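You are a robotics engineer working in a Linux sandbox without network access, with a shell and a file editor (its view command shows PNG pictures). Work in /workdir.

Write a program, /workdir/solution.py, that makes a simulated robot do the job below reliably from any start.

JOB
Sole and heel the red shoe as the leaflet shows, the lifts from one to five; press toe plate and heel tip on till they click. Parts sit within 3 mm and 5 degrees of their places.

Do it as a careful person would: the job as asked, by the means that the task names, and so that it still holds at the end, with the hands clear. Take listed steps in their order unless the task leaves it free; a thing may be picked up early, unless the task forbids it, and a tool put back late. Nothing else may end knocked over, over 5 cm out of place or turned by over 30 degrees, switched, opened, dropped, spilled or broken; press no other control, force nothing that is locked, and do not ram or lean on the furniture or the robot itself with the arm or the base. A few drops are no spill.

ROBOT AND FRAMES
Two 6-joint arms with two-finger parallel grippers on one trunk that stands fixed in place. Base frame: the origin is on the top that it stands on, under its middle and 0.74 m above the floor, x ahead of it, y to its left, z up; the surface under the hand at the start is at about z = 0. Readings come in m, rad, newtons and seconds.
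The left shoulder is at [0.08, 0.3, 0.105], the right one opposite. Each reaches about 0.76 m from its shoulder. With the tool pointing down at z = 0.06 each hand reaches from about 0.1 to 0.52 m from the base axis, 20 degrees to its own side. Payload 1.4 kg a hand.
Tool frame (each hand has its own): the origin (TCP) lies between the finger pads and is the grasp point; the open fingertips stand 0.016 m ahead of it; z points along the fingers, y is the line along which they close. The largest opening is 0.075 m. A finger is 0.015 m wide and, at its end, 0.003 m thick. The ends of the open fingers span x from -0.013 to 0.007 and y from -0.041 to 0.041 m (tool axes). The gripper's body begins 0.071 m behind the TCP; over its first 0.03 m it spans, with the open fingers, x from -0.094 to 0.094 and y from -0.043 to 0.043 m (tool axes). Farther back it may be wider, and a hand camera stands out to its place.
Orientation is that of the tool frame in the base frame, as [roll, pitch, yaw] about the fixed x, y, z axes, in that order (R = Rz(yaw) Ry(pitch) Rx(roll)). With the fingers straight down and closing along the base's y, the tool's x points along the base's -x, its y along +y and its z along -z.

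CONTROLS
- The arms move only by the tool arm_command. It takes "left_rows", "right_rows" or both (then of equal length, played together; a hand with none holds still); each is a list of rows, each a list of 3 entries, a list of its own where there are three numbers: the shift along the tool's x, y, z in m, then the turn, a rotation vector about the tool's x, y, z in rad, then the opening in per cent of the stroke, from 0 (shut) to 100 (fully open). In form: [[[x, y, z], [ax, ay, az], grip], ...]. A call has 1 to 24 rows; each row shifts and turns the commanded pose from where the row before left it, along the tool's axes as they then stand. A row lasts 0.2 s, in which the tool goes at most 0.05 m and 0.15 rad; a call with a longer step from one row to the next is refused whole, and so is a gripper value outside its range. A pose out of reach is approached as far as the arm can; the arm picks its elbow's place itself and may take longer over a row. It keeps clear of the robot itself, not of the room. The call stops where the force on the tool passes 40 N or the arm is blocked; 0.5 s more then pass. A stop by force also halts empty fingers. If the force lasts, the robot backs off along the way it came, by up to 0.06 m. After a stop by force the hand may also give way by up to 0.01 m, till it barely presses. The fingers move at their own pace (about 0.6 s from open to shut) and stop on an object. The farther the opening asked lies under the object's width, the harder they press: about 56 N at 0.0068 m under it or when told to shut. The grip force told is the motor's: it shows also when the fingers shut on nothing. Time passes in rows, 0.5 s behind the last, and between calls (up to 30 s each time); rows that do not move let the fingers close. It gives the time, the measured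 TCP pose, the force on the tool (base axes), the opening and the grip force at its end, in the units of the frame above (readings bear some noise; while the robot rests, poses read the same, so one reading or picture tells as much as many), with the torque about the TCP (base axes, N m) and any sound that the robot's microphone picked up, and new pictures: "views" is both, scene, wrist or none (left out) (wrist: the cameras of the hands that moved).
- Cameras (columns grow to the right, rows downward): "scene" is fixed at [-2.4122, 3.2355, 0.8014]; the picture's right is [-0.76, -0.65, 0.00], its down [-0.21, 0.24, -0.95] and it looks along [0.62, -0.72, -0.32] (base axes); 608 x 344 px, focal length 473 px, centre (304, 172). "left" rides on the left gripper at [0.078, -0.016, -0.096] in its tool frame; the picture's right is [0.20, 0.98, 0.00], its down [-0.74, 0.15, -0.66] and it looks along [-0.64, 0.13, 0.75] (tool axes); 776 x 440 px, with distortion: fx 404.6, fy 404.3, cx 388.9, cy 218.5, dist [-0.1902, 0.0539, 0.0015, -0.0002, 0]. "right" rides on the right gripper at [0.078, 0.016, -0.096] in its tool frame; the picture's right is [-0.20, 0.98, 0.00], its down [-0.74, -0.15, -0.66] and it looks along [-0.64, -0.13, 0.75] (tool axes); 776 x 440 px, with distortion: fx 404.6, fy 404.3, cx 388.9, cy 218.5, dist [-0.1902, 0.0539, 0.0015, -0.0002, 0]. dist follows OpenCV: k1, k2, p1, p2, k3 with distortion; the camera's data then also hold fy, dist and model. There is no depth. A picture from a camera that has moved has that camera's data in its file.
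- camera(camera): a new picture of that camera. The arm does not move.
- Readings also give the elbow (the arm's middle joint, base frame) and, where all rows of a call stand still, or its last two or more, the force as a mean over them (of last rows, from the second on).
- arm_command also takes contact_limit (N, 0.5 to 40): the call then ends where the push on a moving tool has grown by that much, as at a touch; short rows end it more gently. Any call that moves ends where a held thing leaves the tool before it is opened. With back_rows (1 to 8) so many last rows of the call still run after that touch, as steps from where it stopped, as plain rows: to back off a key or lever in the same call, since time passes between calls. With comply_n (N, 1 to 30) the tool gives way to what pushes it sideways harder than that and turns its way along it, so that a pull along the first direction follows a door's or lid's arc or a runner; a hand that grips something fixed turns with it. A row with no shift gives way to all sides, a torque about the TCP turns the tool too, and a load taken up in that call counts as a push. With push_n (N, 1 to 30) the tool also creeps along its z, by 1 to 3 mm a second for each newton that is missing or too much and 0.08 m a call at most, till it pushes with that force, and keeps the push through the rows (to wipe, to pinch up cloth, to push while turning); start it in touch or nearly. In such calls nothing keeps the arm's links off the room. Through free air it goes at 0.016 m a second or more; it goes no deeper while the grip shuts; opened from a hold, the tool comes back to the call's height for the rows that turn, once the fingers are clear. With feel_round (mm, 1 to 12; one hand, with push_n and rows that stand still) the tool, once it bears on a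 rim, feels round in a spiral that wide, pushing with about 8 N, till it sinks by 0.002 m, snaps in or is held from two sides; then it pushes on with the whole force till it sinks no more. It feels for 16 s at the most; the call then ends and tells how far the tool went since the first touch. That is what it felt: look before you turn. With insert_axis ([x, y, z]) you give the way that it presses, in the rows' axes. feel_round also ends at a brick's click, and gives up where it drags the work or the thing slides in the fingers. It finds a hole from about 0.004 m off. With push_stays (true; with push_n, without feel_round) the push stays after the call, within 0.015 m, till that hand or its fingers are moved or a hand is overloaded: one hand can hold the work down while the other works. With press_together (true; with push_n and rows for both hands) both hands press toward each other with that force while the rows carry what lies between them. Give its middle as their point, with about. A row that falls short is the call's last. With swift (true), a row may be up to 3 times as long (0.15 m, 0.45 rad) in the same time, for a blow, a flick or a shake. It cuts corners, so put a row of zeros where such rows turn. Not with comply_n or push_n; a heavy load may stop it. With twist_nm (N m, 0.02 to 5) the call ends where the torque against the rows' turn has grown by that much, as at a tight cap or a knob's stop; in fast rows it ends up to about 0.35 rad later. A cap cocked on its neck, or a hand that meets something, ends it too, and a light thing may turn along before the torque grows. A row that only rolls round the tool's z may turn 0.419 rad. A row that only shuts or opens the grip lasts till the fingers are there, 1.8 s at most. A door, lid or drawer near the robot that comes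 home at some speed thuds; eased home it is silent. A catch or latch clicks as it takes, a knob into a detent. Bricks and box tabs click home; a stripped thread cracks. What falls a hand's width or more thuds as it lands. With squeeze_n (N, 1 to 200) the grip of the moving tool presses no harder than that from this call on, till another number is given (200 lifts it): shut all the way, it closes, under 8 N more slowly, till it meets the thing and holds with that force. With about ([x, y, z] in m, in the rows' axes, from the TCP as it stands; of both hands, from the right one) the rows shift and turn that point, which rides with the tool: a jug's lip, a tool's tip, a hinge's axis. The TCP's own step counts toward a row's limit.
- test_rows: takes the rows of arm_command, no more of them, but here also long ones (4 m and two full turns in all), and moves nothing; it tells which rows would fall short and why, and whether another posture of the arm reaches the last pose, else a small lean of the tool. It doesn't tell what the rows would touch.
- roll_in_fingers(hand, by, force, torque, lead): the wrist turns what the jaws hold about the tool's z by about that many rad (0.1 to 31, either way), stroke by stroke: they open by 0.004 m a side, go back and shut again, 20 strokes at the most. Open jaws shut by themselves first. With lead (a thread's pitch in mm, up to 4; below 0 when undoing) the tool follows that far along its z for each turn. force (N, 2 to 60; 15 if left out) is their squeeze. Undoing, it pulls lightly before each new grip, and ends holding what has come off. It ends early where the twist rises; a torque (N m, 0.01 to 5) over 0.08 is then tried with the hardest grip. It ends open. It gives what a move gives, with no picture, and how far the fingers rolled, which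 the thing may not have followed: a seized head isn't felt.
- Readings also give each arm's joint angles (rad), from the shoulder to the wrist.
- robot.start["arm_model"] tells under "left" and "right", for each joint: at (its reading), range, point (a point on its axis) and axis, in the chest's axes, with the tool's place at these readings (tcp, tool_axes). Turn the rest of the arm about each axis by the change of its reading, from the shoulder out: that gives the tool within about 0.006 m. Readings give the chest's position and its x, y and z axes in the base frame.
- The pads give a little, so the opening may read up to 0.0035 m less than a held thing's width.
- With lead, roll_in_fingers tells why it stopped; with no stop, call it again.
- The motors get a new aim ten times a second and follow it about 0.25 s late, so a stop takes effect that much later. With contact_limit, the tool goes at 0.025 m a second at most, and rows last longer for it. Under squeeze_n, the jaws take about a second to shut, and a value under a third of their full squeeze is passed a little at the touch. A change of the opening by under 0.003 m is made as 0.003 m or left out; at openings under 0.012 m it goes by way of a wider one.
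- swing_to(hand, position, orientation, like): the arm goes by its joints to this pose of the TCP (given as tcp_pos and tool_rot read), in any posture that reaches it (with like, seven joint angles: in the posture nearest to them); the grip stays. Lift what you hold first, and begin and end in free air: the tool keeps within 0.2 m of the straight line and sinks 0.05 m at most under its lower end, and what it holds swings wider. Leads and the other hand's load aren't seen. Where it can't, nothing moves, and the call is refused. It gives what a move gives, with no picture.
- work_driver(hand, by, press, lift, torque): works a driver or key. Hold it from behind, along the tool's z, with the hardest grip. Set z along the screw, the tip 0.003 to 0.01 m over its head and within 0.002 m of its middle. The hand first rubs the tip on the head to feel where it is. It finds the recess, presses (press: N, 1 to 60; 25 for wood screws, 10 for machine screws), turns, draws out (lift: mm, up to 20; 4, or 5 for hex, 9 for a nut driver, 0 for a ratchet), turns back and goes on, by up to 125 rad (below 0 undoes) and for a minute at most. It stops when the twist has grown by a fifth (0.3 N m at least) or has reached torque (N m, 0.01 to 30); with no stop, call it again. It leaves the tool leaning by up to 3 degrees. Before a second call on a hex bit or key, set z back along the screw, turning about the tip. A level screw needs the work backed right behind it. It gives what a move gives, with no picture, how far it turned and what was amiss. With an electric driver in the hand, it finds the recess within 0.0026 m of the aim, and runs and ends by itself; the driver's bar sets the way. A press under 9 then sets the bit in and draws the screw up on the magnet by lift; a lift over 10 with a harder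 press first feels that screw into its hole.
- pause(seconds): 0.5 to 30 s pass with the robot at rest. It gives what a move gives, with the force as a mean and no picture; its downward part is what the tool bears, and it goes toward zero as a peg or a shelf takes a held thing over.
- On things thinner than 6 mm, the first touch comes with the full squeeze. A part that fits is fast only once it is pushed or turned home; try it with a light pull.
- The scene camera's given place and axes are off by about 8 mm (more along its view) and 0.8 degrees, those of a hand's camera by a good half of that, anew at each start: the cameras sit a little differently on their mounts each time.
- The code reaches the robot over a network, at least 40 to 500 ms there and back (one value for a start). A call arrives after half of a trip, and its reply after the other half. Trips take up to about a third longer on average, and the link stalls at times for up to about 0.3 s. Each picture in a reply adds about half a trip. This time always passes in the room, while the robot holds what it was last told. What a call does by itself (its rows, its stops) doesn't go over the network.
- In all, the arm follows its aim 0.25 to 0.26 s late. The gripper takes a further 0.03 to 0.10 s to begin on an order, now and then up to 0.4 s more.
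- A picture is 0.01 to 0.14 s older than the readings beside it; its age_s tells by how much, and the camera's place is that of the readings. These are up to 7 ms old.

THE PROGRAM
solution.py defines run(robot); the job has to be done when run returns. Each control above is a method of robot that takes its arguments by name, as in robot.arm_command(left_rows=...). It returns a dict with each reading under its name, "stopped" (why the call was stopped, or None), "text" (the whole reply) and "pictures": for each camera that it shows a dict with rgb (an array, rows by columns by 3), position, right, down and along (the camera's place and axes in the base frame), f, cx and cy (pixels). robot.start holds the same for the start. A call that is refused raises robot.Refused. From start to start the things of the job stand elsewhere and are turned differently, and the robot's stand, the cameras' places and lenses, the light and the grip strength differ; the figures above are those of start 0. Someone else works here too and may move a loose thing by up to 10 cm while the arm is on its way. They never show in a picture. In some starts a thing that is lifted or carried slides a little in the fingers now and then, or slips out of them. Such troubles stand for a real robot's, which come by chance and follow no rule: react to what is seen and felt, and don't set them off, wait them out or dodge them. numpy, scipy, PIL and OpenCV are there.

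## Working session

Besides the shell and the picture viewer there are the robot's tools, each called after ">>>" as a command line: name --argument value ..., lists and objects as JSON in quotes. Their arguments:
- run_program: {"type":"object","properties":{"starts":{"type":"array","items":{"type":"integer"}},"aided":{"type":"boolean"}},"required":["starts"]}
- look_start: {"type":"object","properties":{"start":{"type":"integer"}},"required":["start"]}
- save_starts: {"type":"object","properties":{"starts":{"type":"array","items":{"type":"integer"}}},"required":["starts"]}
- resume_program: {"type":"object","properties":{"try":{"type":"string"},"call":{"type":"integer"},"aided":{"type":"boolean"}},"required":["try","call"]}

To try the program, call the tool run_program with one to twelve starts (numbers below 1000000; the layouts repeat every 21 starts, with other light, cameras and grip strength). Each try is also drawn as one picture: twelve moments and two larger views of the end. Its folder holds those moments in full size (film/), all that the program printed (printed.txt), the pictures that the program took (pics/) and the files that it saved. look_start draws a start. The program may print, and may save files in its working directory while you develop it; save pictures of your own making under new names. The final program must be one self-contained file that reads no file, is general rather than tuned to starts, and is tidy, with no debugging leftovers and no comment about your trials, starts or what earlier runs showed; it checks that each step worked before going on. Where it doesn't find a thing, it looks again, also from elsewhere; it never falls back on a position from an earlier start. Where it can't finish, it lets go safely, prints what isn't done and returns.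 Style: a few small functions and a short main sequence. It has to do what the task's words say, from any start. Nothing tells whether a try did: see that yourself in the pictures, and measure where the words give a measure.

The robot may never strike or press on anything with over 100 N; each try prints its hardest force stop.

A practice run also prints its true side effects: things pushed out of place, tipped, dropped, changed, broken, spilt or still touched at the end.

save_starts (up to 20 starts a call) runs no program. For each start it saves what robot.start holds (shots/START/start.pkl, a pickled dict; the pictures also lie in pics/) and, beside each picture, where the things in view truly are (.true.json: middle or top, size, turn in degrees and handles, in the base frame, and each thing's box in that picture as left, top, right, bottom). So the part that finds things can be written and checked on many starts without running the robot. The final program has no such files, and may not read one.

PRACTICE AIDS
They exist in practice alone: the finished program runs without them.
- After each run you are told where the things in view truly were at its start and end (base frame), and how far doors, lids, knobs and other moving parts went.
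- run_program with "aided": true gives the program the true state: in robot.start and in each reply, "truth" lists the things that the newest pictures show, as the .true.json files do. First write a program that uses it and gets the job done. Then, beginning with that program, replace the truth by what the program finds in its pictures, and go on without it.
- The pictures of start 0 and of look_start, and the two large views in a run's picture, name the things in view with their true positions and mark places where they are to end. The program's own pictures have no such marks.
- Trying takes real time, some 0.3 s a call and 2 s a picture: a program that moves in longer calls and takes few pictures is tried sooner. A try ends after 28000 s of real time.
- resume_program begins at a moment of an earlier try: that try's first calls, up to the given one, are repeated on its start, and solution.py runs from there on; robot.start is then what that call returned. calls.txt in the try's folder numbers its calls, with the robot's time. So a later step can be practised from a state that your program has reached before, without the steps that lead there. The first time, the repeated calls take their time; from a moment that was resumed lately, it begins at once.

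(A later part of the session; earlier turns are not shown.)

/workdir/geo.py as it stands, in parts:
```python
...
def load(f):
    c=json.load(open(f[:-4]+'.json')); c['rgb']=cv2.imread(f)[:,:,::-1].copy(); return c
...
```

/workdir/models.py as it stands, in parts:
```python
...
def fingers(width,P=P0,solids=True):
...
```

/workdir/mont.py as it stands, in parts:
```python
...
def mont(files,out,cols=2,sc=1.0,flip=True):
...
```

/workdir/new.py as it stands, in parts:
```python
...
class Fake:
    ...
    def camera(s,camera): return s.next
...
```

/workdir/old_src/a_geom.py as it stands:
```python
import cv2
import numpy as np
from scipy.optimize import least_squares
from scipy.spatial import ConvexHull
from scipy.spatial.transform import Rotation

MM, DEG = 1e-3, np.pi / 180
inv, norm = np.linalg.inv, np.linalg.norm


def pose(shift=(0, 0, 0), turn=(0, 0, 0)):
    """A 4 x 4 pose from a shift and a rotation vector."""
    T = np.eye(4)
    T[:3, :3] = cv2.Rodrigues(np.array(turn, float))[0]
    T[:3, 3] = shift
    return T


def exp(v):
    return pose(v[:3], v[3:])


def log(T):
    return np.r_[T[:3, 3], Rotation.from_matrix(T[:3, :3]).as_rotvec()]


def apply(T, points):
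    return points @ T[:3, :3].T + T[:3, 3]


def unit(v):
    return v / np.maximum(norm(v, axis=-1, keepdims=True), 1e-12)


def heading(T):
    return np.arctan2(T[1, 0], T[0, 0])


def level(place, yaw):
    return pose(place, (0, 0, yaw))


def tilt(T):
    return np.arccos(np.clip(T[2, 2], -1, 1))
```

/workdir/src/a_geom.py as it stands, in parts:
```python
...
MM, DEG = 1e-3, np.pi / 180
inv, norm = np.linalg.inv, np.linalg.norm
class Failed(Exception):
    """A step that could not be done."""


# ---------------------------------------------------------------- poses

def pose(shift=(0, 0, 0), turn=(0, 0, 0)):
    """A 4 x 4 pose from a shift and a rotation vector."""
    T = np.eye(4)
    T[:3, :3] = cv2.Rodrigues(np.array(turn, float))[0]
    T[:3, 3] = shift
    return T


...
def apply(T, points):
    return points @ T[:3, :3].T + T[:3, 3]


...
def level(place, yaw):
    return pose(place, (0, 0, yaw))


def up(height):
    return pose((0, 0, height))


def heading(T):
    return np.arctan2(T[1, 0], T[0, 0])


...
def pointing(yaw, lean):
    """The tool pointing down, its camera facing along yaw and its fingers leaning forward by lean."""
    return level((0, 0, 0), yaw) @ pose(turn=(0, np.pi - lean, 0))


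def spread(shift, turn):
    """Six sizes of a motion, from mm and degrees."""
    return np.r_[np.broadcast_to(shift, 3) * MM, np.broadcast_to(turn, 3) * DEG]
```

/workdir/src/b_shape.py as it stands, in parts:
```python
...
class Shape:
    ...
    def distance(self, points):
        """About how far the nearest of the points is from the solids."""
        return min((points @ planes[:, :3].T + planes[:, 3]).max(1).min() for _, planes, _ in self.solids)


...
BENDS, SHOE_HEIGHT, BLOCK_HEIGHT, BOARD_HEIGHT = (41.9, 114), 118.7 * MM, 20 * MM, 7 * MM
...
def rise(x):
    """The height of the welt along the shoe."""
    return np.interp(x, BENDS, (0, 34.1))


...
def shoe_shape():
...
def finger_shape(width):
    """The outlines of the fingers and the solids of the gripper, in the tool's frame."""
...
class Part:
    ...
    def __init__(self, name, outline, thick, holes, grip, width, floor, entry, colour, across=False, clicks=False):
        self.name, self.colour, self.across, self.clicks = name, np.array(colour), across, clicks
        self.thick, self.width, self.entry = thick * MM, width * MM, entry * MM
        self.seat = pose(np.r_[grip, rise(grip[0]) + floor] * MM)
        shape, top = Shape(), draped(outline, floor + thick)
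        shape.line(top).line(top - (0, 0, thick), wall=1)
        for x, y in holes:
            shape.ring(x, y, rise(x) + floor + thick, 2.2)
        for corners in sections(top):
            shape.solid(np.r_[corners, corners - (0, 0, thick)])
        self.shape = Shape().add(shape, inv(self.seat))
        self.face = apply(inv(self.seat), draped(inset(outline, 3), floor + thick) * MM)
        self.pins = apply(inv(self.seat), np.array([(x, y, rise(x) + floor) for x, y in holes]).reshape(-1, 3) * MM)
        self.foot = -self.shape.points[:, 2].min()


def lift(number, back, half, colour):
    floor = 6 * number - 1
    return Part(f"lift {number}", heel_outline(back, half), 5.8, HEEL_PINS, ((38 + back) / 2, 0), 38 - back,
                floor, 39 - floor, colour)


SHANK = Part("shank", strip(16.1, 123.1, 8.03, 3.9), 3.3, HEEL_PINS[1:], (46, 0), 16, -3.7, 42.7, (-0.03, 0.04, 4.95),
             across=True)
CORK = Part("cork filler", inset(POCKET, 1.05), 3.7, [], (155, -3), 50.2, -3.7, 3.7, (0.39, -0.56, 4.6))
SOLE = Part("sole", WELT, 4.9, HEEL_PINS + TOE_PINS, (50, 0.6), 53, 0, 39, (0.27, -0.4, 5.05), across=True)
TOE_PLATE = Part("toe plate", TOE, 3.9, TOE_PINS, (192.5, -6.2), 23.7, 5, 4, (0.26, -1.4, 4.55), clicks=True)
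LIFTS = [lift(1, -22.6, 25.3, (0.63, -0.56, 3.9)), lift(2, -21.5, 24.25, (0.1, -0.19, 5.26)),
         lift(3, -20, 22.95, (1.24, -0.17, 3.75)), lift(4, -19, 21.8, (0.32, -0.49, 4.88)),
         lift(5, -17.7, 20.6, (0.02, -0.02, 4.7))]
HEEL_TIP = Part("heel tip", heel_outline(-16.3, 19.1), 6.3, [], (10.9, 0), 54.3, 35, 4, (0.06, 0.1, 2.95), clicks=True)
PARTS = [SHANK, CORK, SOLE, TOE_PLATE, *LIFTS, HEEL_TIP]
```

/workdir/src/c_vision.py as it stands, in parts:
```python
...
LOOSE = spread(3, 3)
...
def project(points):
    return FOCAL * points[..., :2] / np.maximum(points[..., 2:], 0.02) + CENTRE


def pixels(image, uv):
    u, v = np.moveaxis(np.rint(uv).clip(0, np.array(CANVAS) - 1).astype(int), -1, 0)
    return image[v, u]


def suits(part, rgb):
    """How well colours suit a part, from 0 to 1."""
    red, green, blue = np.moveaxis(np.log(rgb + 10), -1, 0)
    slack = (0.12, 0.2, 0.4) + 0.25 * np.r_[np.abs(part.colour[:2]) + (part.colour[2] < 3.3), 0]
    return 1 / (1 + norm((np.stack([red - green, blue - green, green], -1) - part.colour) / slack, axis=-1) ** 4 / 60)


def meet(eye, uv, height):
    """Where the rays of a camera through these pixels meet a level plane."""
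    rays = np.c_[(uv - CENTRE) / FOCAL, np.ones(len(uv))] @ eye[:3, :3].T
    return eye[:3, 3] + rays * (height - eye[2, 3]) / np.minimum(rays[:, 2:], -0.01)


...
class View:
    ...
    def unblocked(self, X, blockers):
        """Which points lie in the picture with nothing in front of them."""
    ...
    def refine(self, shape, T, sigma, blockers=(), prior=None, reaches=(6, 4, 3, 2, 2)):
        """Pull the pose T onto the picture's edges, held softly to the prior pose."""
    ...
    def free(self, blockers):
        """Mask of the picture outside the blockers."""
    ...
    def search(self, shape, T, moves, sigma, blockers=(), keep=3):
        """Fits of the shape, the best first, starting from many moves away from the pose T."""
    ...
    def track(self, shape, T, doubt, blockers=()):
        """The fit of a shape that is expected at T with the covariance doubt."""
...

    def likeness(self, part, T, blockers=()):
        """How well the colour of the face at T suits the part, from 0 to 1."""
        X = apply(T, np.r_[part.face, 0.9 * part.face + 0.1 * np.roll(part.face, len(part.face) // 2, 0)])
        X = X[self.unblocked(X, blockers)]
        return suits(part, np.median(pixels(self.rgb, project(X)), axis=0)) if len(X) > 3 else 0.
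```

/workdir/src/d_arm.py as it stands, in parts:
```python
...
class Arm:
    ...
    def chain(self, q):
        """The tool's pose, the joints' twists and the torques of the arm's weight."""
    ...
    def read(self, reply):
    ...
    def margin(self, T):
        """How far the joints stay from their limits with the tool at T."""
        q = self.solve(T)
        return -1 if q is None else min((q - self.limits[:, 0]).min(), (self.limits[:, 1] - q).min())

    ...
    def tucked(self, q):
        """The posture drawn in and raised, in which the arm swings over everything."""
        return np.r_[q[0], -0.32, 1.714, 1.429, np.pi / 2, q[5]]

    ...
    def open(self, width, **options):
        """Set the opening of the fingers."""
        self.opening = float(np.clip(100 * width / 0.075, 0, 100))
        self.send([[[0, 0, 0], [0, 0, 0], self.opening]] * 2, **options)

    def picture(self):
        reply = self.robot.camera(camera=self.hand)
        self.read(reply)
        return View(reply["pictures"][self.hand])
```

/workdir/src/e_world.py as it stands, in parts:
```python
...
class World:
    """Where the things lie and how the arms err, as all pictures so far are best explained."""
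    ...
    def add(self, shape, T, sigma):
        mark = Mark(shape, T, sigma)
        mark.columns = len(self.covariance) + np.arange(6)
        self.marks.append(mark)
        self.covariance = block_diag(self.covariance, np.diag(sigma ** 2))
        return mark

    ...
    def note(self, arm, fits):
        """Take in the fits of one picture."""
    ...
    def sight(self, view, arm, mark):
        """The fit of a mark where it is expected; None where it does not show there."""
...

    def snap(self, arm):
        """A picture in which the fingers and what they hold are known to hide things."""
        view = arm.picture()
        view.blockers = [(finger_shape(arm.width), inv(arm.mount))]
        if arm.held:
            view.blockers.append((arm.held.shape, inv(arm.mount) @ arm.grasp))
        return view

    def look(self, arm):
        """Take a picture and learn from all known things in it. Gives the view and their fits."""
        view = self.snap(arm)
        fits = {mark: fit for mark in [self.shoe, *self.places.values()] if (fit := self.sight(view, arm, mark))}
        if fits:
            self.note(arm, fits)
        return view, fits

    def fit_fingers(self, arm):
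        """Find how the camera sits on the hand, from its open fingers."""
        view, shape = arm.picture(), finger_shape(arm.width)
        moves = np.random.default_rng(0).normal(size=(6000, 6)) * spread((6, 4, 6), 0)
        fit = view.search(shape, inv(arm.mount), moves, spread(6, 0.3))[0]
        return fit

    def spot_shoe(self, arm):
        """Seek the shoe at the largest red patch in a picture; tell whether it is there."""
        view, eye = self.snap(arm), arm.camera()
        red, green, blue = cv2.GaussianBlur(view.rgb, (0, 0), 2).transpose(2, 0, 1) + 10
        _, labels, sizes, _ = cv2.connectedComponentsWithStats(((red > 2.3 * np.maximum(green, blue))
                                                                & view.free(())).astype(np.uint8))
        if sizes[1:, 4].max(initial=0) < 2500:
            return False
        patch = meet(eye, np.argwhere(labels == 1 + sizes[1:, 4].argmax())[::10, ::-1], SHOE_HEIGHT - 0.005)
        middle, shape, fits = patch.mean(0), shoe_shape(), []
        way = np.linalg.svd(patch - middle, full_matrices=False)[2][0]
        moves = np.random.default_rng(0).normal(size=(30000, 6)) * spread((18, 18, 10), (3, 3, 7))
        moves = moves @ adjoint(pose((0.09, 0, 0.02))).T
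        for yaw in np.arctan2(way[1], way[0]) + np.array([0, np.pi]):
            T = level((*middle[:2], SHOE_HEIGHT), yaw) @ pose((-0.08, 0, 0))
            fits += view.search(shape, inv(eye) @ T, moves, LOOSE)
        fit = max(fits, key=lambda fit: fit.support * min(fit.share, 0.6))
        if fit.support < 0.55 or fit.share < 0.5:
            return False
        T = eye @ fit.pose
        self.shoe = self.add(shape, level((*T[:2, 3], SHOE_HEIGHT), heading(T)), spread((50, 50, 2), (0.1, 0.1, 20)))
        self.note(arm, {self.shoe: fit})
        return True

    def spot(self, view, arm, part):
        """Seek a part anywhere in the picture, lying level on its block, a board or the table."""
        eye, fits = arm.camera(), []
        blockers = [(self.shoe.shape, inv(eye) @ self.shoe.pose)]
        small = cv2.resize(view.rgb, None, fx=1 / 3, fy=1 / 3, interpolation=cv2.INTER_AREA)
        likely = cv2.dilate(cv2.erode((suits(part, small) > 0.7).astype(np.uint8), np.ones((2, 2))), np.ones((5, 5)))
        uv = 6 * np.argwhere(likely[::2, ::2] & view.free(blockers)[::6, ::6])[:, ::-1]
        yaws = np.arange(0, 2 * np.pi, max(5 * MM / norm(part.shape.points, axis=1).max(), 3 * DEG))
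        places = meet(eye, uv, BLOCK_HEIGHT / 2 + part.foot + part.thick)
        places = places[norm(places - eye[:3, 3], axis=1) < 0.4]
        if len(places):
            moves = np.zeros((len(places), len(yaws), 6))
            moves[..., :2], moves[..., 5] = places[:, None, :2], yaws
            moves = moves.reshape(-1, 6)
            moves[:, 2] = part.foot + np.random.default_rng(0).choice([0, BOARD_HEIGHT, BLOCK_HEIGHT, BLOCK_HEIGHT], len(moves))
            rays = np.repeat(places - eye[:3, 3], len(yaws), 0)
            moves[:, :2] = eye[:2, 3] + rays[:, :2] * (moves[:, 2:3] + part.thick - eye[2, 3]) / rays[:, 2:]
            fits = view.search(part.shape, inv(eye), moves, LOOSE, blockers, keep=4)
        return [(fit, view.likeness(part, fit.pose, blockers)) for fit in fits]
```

```bash
cd /workdir && python - <<'EOF'
s=open('src/b_shape.py').read()
s=s.replace("HEEL_PINS[1:], (46, 0), 16","HEEL_PINS[1:], (49, 0), 16")
s=s.replace('''        self.foot = -self.shape.points[:, 2].min()
''','''        self.foot = -self.shape.points[:, 2].min()

    def grip(self, lean, bite):
        """The tool's pose in the part's frame, with the fingertips ending a bite above the underside."""
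        T = (pointing(np.pi, -lean) if self.across else pointing(np.pi / 2, lean)) @ pose((-2 * MM, 0, -16 * MM))
        tips = apply(self.seat @ T, np.array([(7, 0, 16), (-3.8, 0, 16)]) * MM) / MM
        under = rise(tips[:, 0]) - rise(self.seat[0, 3] / MM) + self.seat[2, 3] / MM
        return up(bite - (tips[:, 2] - under).min() * MM) @ T
''')
open('src/b_shape.py','w').write(s)

s=open('src/e_world.py').read()
a=s.index('    def snap(self')
s=s[:a]+'''    def snap(self, arm):
        """A picture in which the fingers are known to hide things."""
        view = arm.picture()
        view.blockers = [(finger_shape(arm.width), inv(arm.mount))]
        return view

    def look(self, arm):
        """Take a picture and learn from all known things in it. Gives the view and their fits."""
        view = self.snap(arm)
        if arm.held:
            self.fit_held(view, arm)
        fits = {mark: fit for mark in [self.shoe, *self.places.values()] if (fit := self.sight(view, arm, mark))}
        if fits:
            self.note(arm, fits)
        return view, fits

    def fit_held(self, view, arm):
        """Find how the held part sits in the fingers."""
        shape, T = arm.held.shape, inv(arm.mount) @ arm.grasp
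        fit = view.refine(shape, T, spread(0.7, 1.5))
        if fit.support < 0.55:
            wide = view.track(shape, T, np.diag(spread(3, 6) ** 2))
            fit = wide if wide.support > fit.support + 0.05 else fit
        if fit.support < 0.4 or abs(arm.width - arm.held.width) > 7 * MM:
            raise Slipped(f"the {arm.held.name} slipped from the fingers")
        arm.grasp = arm.mount @ fit.pose
        view.blockers.append((shape, fit.pose))

    def fit_fingers(self, arm):
        """Find how the camera sits on the hand, from its open fingers; tell whether they showed well."""
        moves = np.random.default_rng(0).normal(size=(6000, 6)) * spread((6, 4, 6), 0)
        fit = arm.picture().search(finger_shape(arm.width), inv(arm.mount), moves, spread(6, 0.3))[0]
        if fit.support > 0.7:
            arm.mount = inv(fit.pose)
        return fit.support > 0.7

'''+s[s.index('    def spot_shoe'):s.index('    def spot(self')]+'''    def spot(self, view, arm, part):
        """Seek a part anywhere in the picture, lying level on its block, a board or the table."""
        eye, rng = arm.camera(), np.random.default_rng(len(self.shots))
        blockers = [(mark.shape, inv(eye) @ mark.pose) for mark in [self.shoe, *self.places.values()]]
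        small = cv2.resize(view.rgb, None, fx=1 / 3, fy=1 / 3, interpolation=cv2.INTER_AREA)
        likely = cv2.dilate(cv2.erode((suits(part, small) > 0.7).astype(np.uint8), np.ones((2, 2))), np.ones((5, 5)))
        uv = 6 * np.argwhere(likely[::2, ::2] & view.free(blockers)[::6, ::6])[:, ::-1]
        uv = uv[norm(meet(eye, uv, BLOCK_HEIGHT) - eye[:3, 3], axis=1) < 0.36]
        if not len(uv):
            return
        yaws = np.arange(0, 2 * np.pi, max(5 * MM / norm(part.shape.points, axis=1).max(), 3 * DEG))
        moves = np.zeros((len(uv) * len(yaws), 6))
        heights = part.foot + rng.choice([0, BOARD_HEIGHT, BLOCK_HEIGHT, BLOCK_HEIGHT], (len(moves), 1))
        moves[:, :3] = meet(eye, np.repeat(uv, len(yaws), 0), heights + part.thick) - (0, 0, part.thick)
        moves[:, 5] = np.tile(yaws, len(uv))
        for fit in view.search(part.shape, inv(eye), moves, LOOSE, blockers, keep=4):
            colour, T = view.colour(part, fit.pose, blockers), eye @ fit.pose
            rivals = [suits(other, colour) for other in HEEL_PARTS if part in HEEL_PARTS]
            if fit.support > 0.6 and fit.share > 0.7 and suits(part, colour) >= max([0.6, *rivals]):
                self.place(part, level(T[:3, 3], heading(T)))
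                self.note(arm, {self.places[part]: fit})
                return

    def place(self, part, T):
        self.places[part] = self.add(part.shape, T, spread(10, (1, 1, 5)))
'''
open('src/e_world.py','w').write(s)

s=open('src/c_vision.py').read()
a=s.index('    def likeness(self')
s=s[:a]+'''    def colour(self, part, T, blockers=()):
        """The colour of the part's face at T."""
        X = apply(T, np.r_[part.face, 0.9 * part.face + 0.1 * np.roll(part.face, len(part.face) // 2, 0)])
        X = X[self.unblocked(X, blockers)]
        return np.median(pixels(self.rgb, project(X)), axis=0) if len(X) > 3 else np.array([0., 255, 0])
'''
open('src/c_vision.py','w').write(s)
s=open('src/b_shape.py').read()
s=s.replace("PARTS = [SHANK, CORK, SOLE, TOE_PLATE, *LIFTS, HEEL_TIP]","HEEL_PARTS = [*LIFTS, HEEL_TIP]\nPARTS = [SHANK, CORK, SOLE, TOE_PLATE, *HEEL_PARTS]")
open('src/b_shape.py','w').write(s)
s=open('src/a_geom.py').read()
s=s.replace('''    """A step that could not be done."""
''','''    """A step that could not be done."""


class Slipped(Failed):
    """A part is no longer in the fingers."""
''')
open('src/a_geom.py','w').write(s)
EOF
cat > t_reach.py <<'EOF'
from new import *
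SH=level([.3414,.2072,.1187],-90*DEG);shoe=shoe_shape()
st=pickle.load(open('shots/0/start.pkl','rb'));w=World(Fake(st))
BO={SOLE:(-92,62),SHANK:(-122,-50),CORK:(55-155,-50+3),TOE_PLATE:(115-192.5,-51+6.2),LIFTS[0]:(34,0),LIFTS[1]:(-58,-85),LIFTS[2]:(-58,85),LIFTS[3]:(34,-85),LIFTS[4]:(-58,0),HEEL_TIP:(34,85)}
LAY=[]
for i in range(20):
    B={}
    for f in glob.glob(f'shots/{i}/pics/*.true.json'):
        for x in json.load(open(f))['things']:
            if x['name']=='parts board': B[x['size'][0]>.2]=level([*x['centre'][:2],0],x['yaw']*DEG)
    LAY.append({p:B[p not in HEEL_PARTS]@pose([BO[p][0]*MM+p.seat[0,3],BO[p][1]*MM+p.seat[1,3],.02+p.foot]) for p in PARTS})
def hand_points(width):
    return np.concatenate([np.concatenate([np.linspace(a,b,6) for a in c for b in c]) for _,_,c in finger_shape(width).solids])
if __name__=='__main__':
  for a in w.arms: print(a.limits.T, a.chain(a.tucked(a.at))[0][:3])
  for p in PARTS[:4]:
    pts=hand_points(.075)
    for lean in (5,10,15,20,25,30,35,40):
        G=p.grip(lean*DEG,.001);U=SH@p.seat@G;a=w.left
        pk=np.array([[a.margin(up(h)@L[p]@G) for h in (0,.015,.045)] for L in LAY]);cl=np.array([min(shoe.distance(apply(inv(SH)@up(h)@L[p]@G,pts)) for h in (0,.02,.045)) for L in LAY])
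        print(p.name,lean,'place',np.round([a.margin(up(h)@U) for h in (0,p.entry+.003,p.entry+.015)],2),'pick',pk.min(0).round(2),(pk>.08).sum(0),'clear',np.sort(cl/MM)[:6].round(0))
  for lean in (5,10,15,20,25,30):
    print(lean,'heel',np.round([w.left.margin(up(h)@SH@LIFTS[0].seat@LIFTS[0].grip(lean*DEG,0)) for h in (0,.037,.05)],2))
    pk=np.array([[w.right.margin(up(h)@L[p]@p.grip(lean*DEG,0)) for h in (0,.015,.045)] for L in LAY for p in HEEL_PARTS]);print('   right pick',pk.min(0).round(2),(pk>.08).sum(0))
    for xy in [(.19,.11),(.21,.11),(.21,.13)]:
        print('   ',xy,[(y,*[round(float(min(a.margin(up(h)@level([*xy,0],(y-90)*DEG)@LIFTS[0].grip(lean*DEG,0)) for h in (0,.045))),2) for a in w.arms]) for y in (0,15,30,45)])
EOF
python t_reach.py
```

```text
[[-2.583 -1.536  0.035 -1.536  0.035 -2.059]
 [ 3.019  2.059  3.054  1.536  3.107  2.059]] [[-0.95  -0.004  0.313  0.261]
 [-0.004  1.    -0.001  0.299]
 [-0.313 -0.003 -0.95   0.216]]
[[-2.583 -1.536  0.035 -1.536  0.035 -2.059]
 [ 3.019  2.059  3.054  1.536  3.107  2.059]] [[-0.95   0.004  0.313  0.261]
 [ 0.005  1.     0.001 -0.299]
 [-0.313  0.003 -0.95   0.216]]
shank 5 place [ 0.21  0.03 -0.02] pick [0.4  0.34 0.23] [20 20 20] clear [200. 200. 200. 207. 208. 209.]
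shank 10 place [0.26 0.07 0.02] pick [0.32 0.26 0.15] [20 20 20] clear [200. 200. 200. 207. 208. 209.]
shank 15 place [0.3  0.11 0.06] pick [0.23 0.18 0.07] [20 20 17] clear [200. 200. 200. 207. 208. 209.]
shank 20 place [0.33 0.15 0.1 ] pick [ 0.14  0.09 -0.02] [20 20 13] clear [200. 200. 201. 208. 209. 209.]
shank 25 place [0.36 0.18 0.13] pick [ 0.05  0.   -0.1 ] [17 14 10] clear [201. 201. 201. 208. 209. 209.]
shank 30 place [0.39 0.21 0.16] pick [-0.04 -0.09 -0.2 ] [14 11  8] clear [201. 201. 201. 208. 209. 209.]
shank 35 place [0.41 0.23 0.18] pick [-0.14 -0.19 -0.29] [10  8  3] clear [201. 201. 201. 208. 209. 210.]
shank 40 place [0.43 0.24 0.2 ] pick [-0.24 -0.29 -0.39] [8 8 2] clear [201. 201. 201. 208. 209. 210.]
cork filler 5 place [-0.03 -0.06 -0.13] pick [0.6  0.54 0.41] [20 20 20] clear [18. 23. 27. 30. 36. 36.]
cork filler 10 place [ 0.07  0.04 -0.02] pick [0.59 0.58 0.45] [20 20 20] clear [15. 23. 29. 30. 36. 38.]
cork filler 15 place [0.17 0.14 0.08] pick [0.53 0.58 0.5 ] [20 20 20] clear [15. 26. 31. 35. 37. 40.]
cork filler 20 place [0.26 0.23 0.18] pick [0.47 0.53 0.53] [20 20 20] clear [15. 28. 32. 40. 41. 42.]
cork filler 25 place [0.35 0.32 0.27] pick [0.41 0.47 0.56] [20 20 20] clear [16. 31. 38. 41. 44. 48.]
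cork filler 30 place [0.44 0.41 0.36] pick [0.35 0.41 0.54] [20 20 20] clear [18. 33. 43. 44. 45. 55.]
cork filler 35 place [0.53 0.5  0.45] pick [0.3  0.36 0.48] [20 20 20] clear [20. 35. 46. 48. 50. 60.]
cork filler 40 place [0.62 0.59 0.54] pick [0.25 0.31 0.43] [20 20 20] clear [23. 37. 48. 51. 59. 63.]
sole 5 place [ 0.2   0.03 -0.02] pick [0.27 0.21 0.09] [20 20 20] clear [164. 167. 167. 169. 178. 180.]
sole 10 place [0.24 0.07 0.02] pick [0.2  0.14 0.02] [20 20 17] clear [164. 167. 167. 170. 178. 180.]
sole 15 place [0.28 0.11 0.06] pick [ 0.12  0.07 -0.06] [20 18 15] clear [165. 167. 167. 170. 178. 180.]
sole 20 place [0.32 0.15 0.1 ] pick [ 0.04 -0.02 -0.15] [17 16  9] clear [165. 167. 167. 170. 178. 180.]
sole 25 place [0.35 0.18 0.13] pick [-0.06 -0.12 -0.25] [15 12  8] clear [165. 167. 168. 170. 178. 181.]
sole 30 place [0.37 0.21 0.16] pick [-0.17 -0.23 -0.4 ] [11  9  8] clear [165. 167. 168. 170. 178. 181.]
sole 35 place [0.39 0.23 0.18] pick [-0.31 -0.39 -1.  ] [8 8 4] clear [165. 168. 168. 170. 179. 181.]
sole 40 place [0.41 0.25 0.2 ] pick [-1. -1. -1.] [8 7 2] clear [166. 168. 168. 171. 179. 181.]
toe plate 5 place [-0.17 -0.23 -0.36] pick [0.59 0.52 0.39] [20 20 20] clear [-22. -17. -17. -12. -10.  -8.]
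toe plate 10 place [-0.05 -0.09 -0.17] pick [0.57 0.56 0.43] [20 20 20] clear [-19. -17. -15. -14.  -6.  -4.]
toe plate 15 place [ 0.06  0.02 -0.05] pick [0.52 0.57 0.47] [20 20 20] clear [-21. -20. -13.  -8.  -2.  -0.]
toe plate 20 place [0.16 0.12 0.06] pick [0.46 0.52 0.5 ] [20 20 20] clear [-23. -19. -14.  -1.  -0.   4.]
toe plate 25 place [0.25 0.22 0.16] pick [0.41 0.47 0.53] [20 20 20] clear [-23. -19.  -9.   3.   7.   9.]
toe plate 30 place [0.34 0.31 0.26] pick [0.36 0.42 0.54] [20 20 20] clear [-24. -16.  -9.   7.  12.  14.]
toe plate 35 place [0.43 0.4  0.35] pick [0.31 0.37 0.49] [20 20 20] clear [-24. -17.  -6.   8.  21.  22.]
toe plate 40 place [0.52 0.49 0.44] pick [0.25 0.31 0.43] [20 20 20] clear [-23. -15.  -3.   9.  28.  30.]
5 heel [0.21 0.06 0.  ]
   right pick [-1. -1. -1.] [114 113 110]
    (0.19, 0.11) [(0, 0.51, 0.26), (15, 0.49, 0.26), (30, 0.47, 0.26), (45, 0.43, 0.26)]
    (0.21, 0.11) [(0, 0.52, 0.24), (15, 0.5, 0.24), (30, 0.48, 0.24), (45, 0.46, 0.23)]
    (0.21, 0.13) [(0, 0.52, 0.16), (15, 0.5, 0.16), (30, 0.48, 0.15), (45, 0.46, 0.14)]
10 heel [0.3  0.15 0.09]
   right pick [-1. -1. -1.] [118 118 115]
    (0.19, 0.11) [(0, 0.55, 0.3), (15, 0.51, 0.34), (30, 0.47, 0.37), (45, 0.36, 0.4)]
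    (0.21, 0.11) [(0, 0.56, 0.29), (15, 0.53, 0.33), (30, 0.48, 0.36), (45, 0.43, 0.38)]
    (0.21, 0.13) [(0, 0.56, 0.22), (15, 0.53, 0.26), (30, 0.49, 0.29), (45, 0.44, 0.31)]
15 heel [0.39 0.24 0.19]
   right pick [-1. -1. -1.] [119 119 118]
    (0.19, 0.11) [(0, 0.58, 0.34), (15, 0.52, 0.42), (30, 0.46, 0.48), (45, 0.29, 0.53)]
    (0.21, 0.11) [(0, 0.61, 0.33), (15, 0.55, 0.41), (30, 0.48, 0.48), (45, 0.36, 0.52)]
    (0.21, 0.13) [(0, 0.61, 0.27), (15, 0.55, 0.35), (30, 0.49, 0.42), (45, 0.41, 0.47)]
20 heel [0.48 0.33 0.28]
   right pick [ 0.34  0.24 -1.  ] [120 120 119]
    (0.19, 0.11) [(0, 0.61, 0.37), (15, 0.53, 0.49), (30, 0.44, 0.59), (45, 0.21, 0.66)]
    (0.21, 0.11) [(0, 0.64, 0.37), (15, 0.56, 0.49), (30, 0.47, 0.59), (45, 0.28, 0.65)]
    (0.21, 0.13) [(0, 0.63, 0.31), (15, 0.57, 0.44), (30, 0.48, 0.54), (45, 0.33, 0.61)]
25 heel [0.57 0.42 0.37]
   right pick [0.45 0.44 0.32] [120 120 120]
    (0.19, 0.11) [(0, 0.62, 0.4), (15, 0.53, 0.56), (30, 0.4, 0.69), (45, 0.13, 0.78)]
    (0.21, 0.11) [(0, 0.64, 0.41), (15, 0.57, 0.57), (30, 0.45, 0.7), (45, 0.21, 0.79)]
    (0.21, 0.13) [(0, 0.58, 0.35), (15, 0.58, 0.52), (30, 0.46, 0.65), (45, 0.25, 0.75)]
30 heel [0.66 0.52 0.47]
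   right pick [0.42 0.41 0.29] [120 120 120]
    (0.19, 0.11) [(0, 0.58, 0.43), (15, 0.52, 0.63), (30, 0.32, 0.79), (45, 0.04, 0.91)]
    (0.21, 0.11) [(0, 0.6, 0.45), (15, 0.57, 0.64), (30, 0.41, 0.8), (45, 0.12, 0.92)]
    (0.21, 0.13) [(0, 0.54, 0.39), (15, 0.58, 0.6), (30, 0.44, 0.76), (45, 0.17, 0.88)]
```

```bash
cd /workdir && cat > tmp/t1.py <<'EOF'
from t_reach import *
L=pickle.load(open('runs/006_start12/log.pkl','rb'));ims=[]
for t,r in L:
    if t=='V' and 'right' in r['pictures']:
        ims.append(r['pictures']['right']['rgb'][:,:,::-1])
mont(ims[:6],'tmp/m.png',2,1)
for i,La in enumerate(LAY):
    p=TOE_PLATE;G=p.grip(30*DEG,.001);o=[]
    for _,_,c in finger_shape(.036).solids:
        pts=np.concatenate([np.linspace(a,b,9) for a in c for b in c]);o.append(min(shoe.distance(apply(inv(SH)@up(h)@La[p]@G,pts)) for h in (0,.02,.045)))
    print(i,md(log(La[p]))[[0,1,5]],(np.array(o)/MM).round(0))
EOF
PYTHONPATH=. python tmp/t1.py
```

```text
Traceback (most recent call last):
  File "/workdir/tmp/t1.py", line 1, in <module>
    from t_reach import *
  File "/workdir/t_reach.py", line 1, in <module>
    from new import *
  File "/workdir/new.py", line 2, in <module>
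    for f in sorted(glob.glob('/workdir/src/[a-y]_*.py')): exec(compile(open(f).read(),f,'exec'))
                                                           ~~~~^^^^^^^^^^^^^^^^^^^^^^^^^^^^^^^^^^
  File "/workdir/src/a_geom.py", line 10, in <module>
    import cv2
ModuleNotFoundError: No module named 'cv2'
```

View /workdir/tmp/m.png

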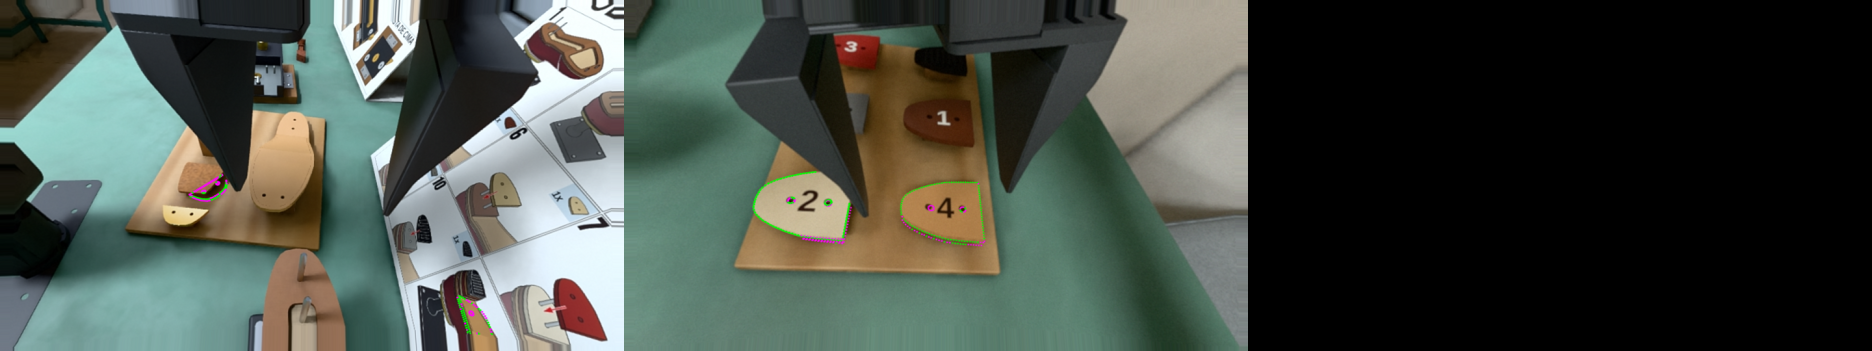

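```bash
cd /workdir && cp tmp/t1.py t1.py && python t1.py
```

```text
0 [271.67 277.4  -74.  ] [87. 83. 81. 50. 41. 70. 23.]
1 [322.34 268.08 -76.  ] [59. 59. 32. 16.  8. 21.  4.]
2 [ 261.2   316.12 -102.  ] [112. 108. 125.  88.  74. 114.  54.]
3 [ 232.18  302.92 -111.  ] [119. 106. 141. 103.  88. 140.  76.]
4 [242.64 288.39 -99.  ] [106.  95. 126.  83.  69. 124.  52.]
5 [236.04 236.29 -88.  ] [ 84.  71. 115.  69.  54. 112.  39.]
6 [269.5  253.72 -75.  ] [71. 66. 77. 39. 26. 69. 22.]
7 [256.05 297.83 -93.  ] [106.  97. 111.  77.  64. 109.  42.]
8 [300.17 313.88 -95.  ] [105. 104.  92.  64.  57.  79.  36.]
9 [312.17 299.88 -95.  ] [89. 89. 74. 48. 42. 61. 23.]
10 [222.01 242.13 -89.  ] [ 96.  86. 130.  85.  70. 127.  54.]
11 [291.5  292.02 -82.  ] [88. 88. 74. 47. 41. 64. 24.]
12 [ 213.81  322.6  -100.  ] [150. 140. 160. 125. 111. 160.  93.]
13 [340.96 256.52 -62.  ] [ 39.  38.   0.  -4. -16. -14. -12.]
14 [323.6  255.36 -69.  ] [45. 46. 21.  4. -5. 10. -2.]
15 [256.4  234.64 -83.  ] [66. 56. 91. 47. 33. 88. 26.]
16 [339.88 295.38 -79.  ] [83. 83. 40. 39. 25. 23. 19.]
17 [ 229.63  291.48 -112.  ] [112.  99. 140. 100.  87. 139.  74.]
18 [285.17 259.88 -95.  ] [57. 52. 76. 32. 17. 72. 21.]
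19 [ 229.81  276.6  -100.  ] [105.  95. 136.  90.  76. 134.  61.]
```

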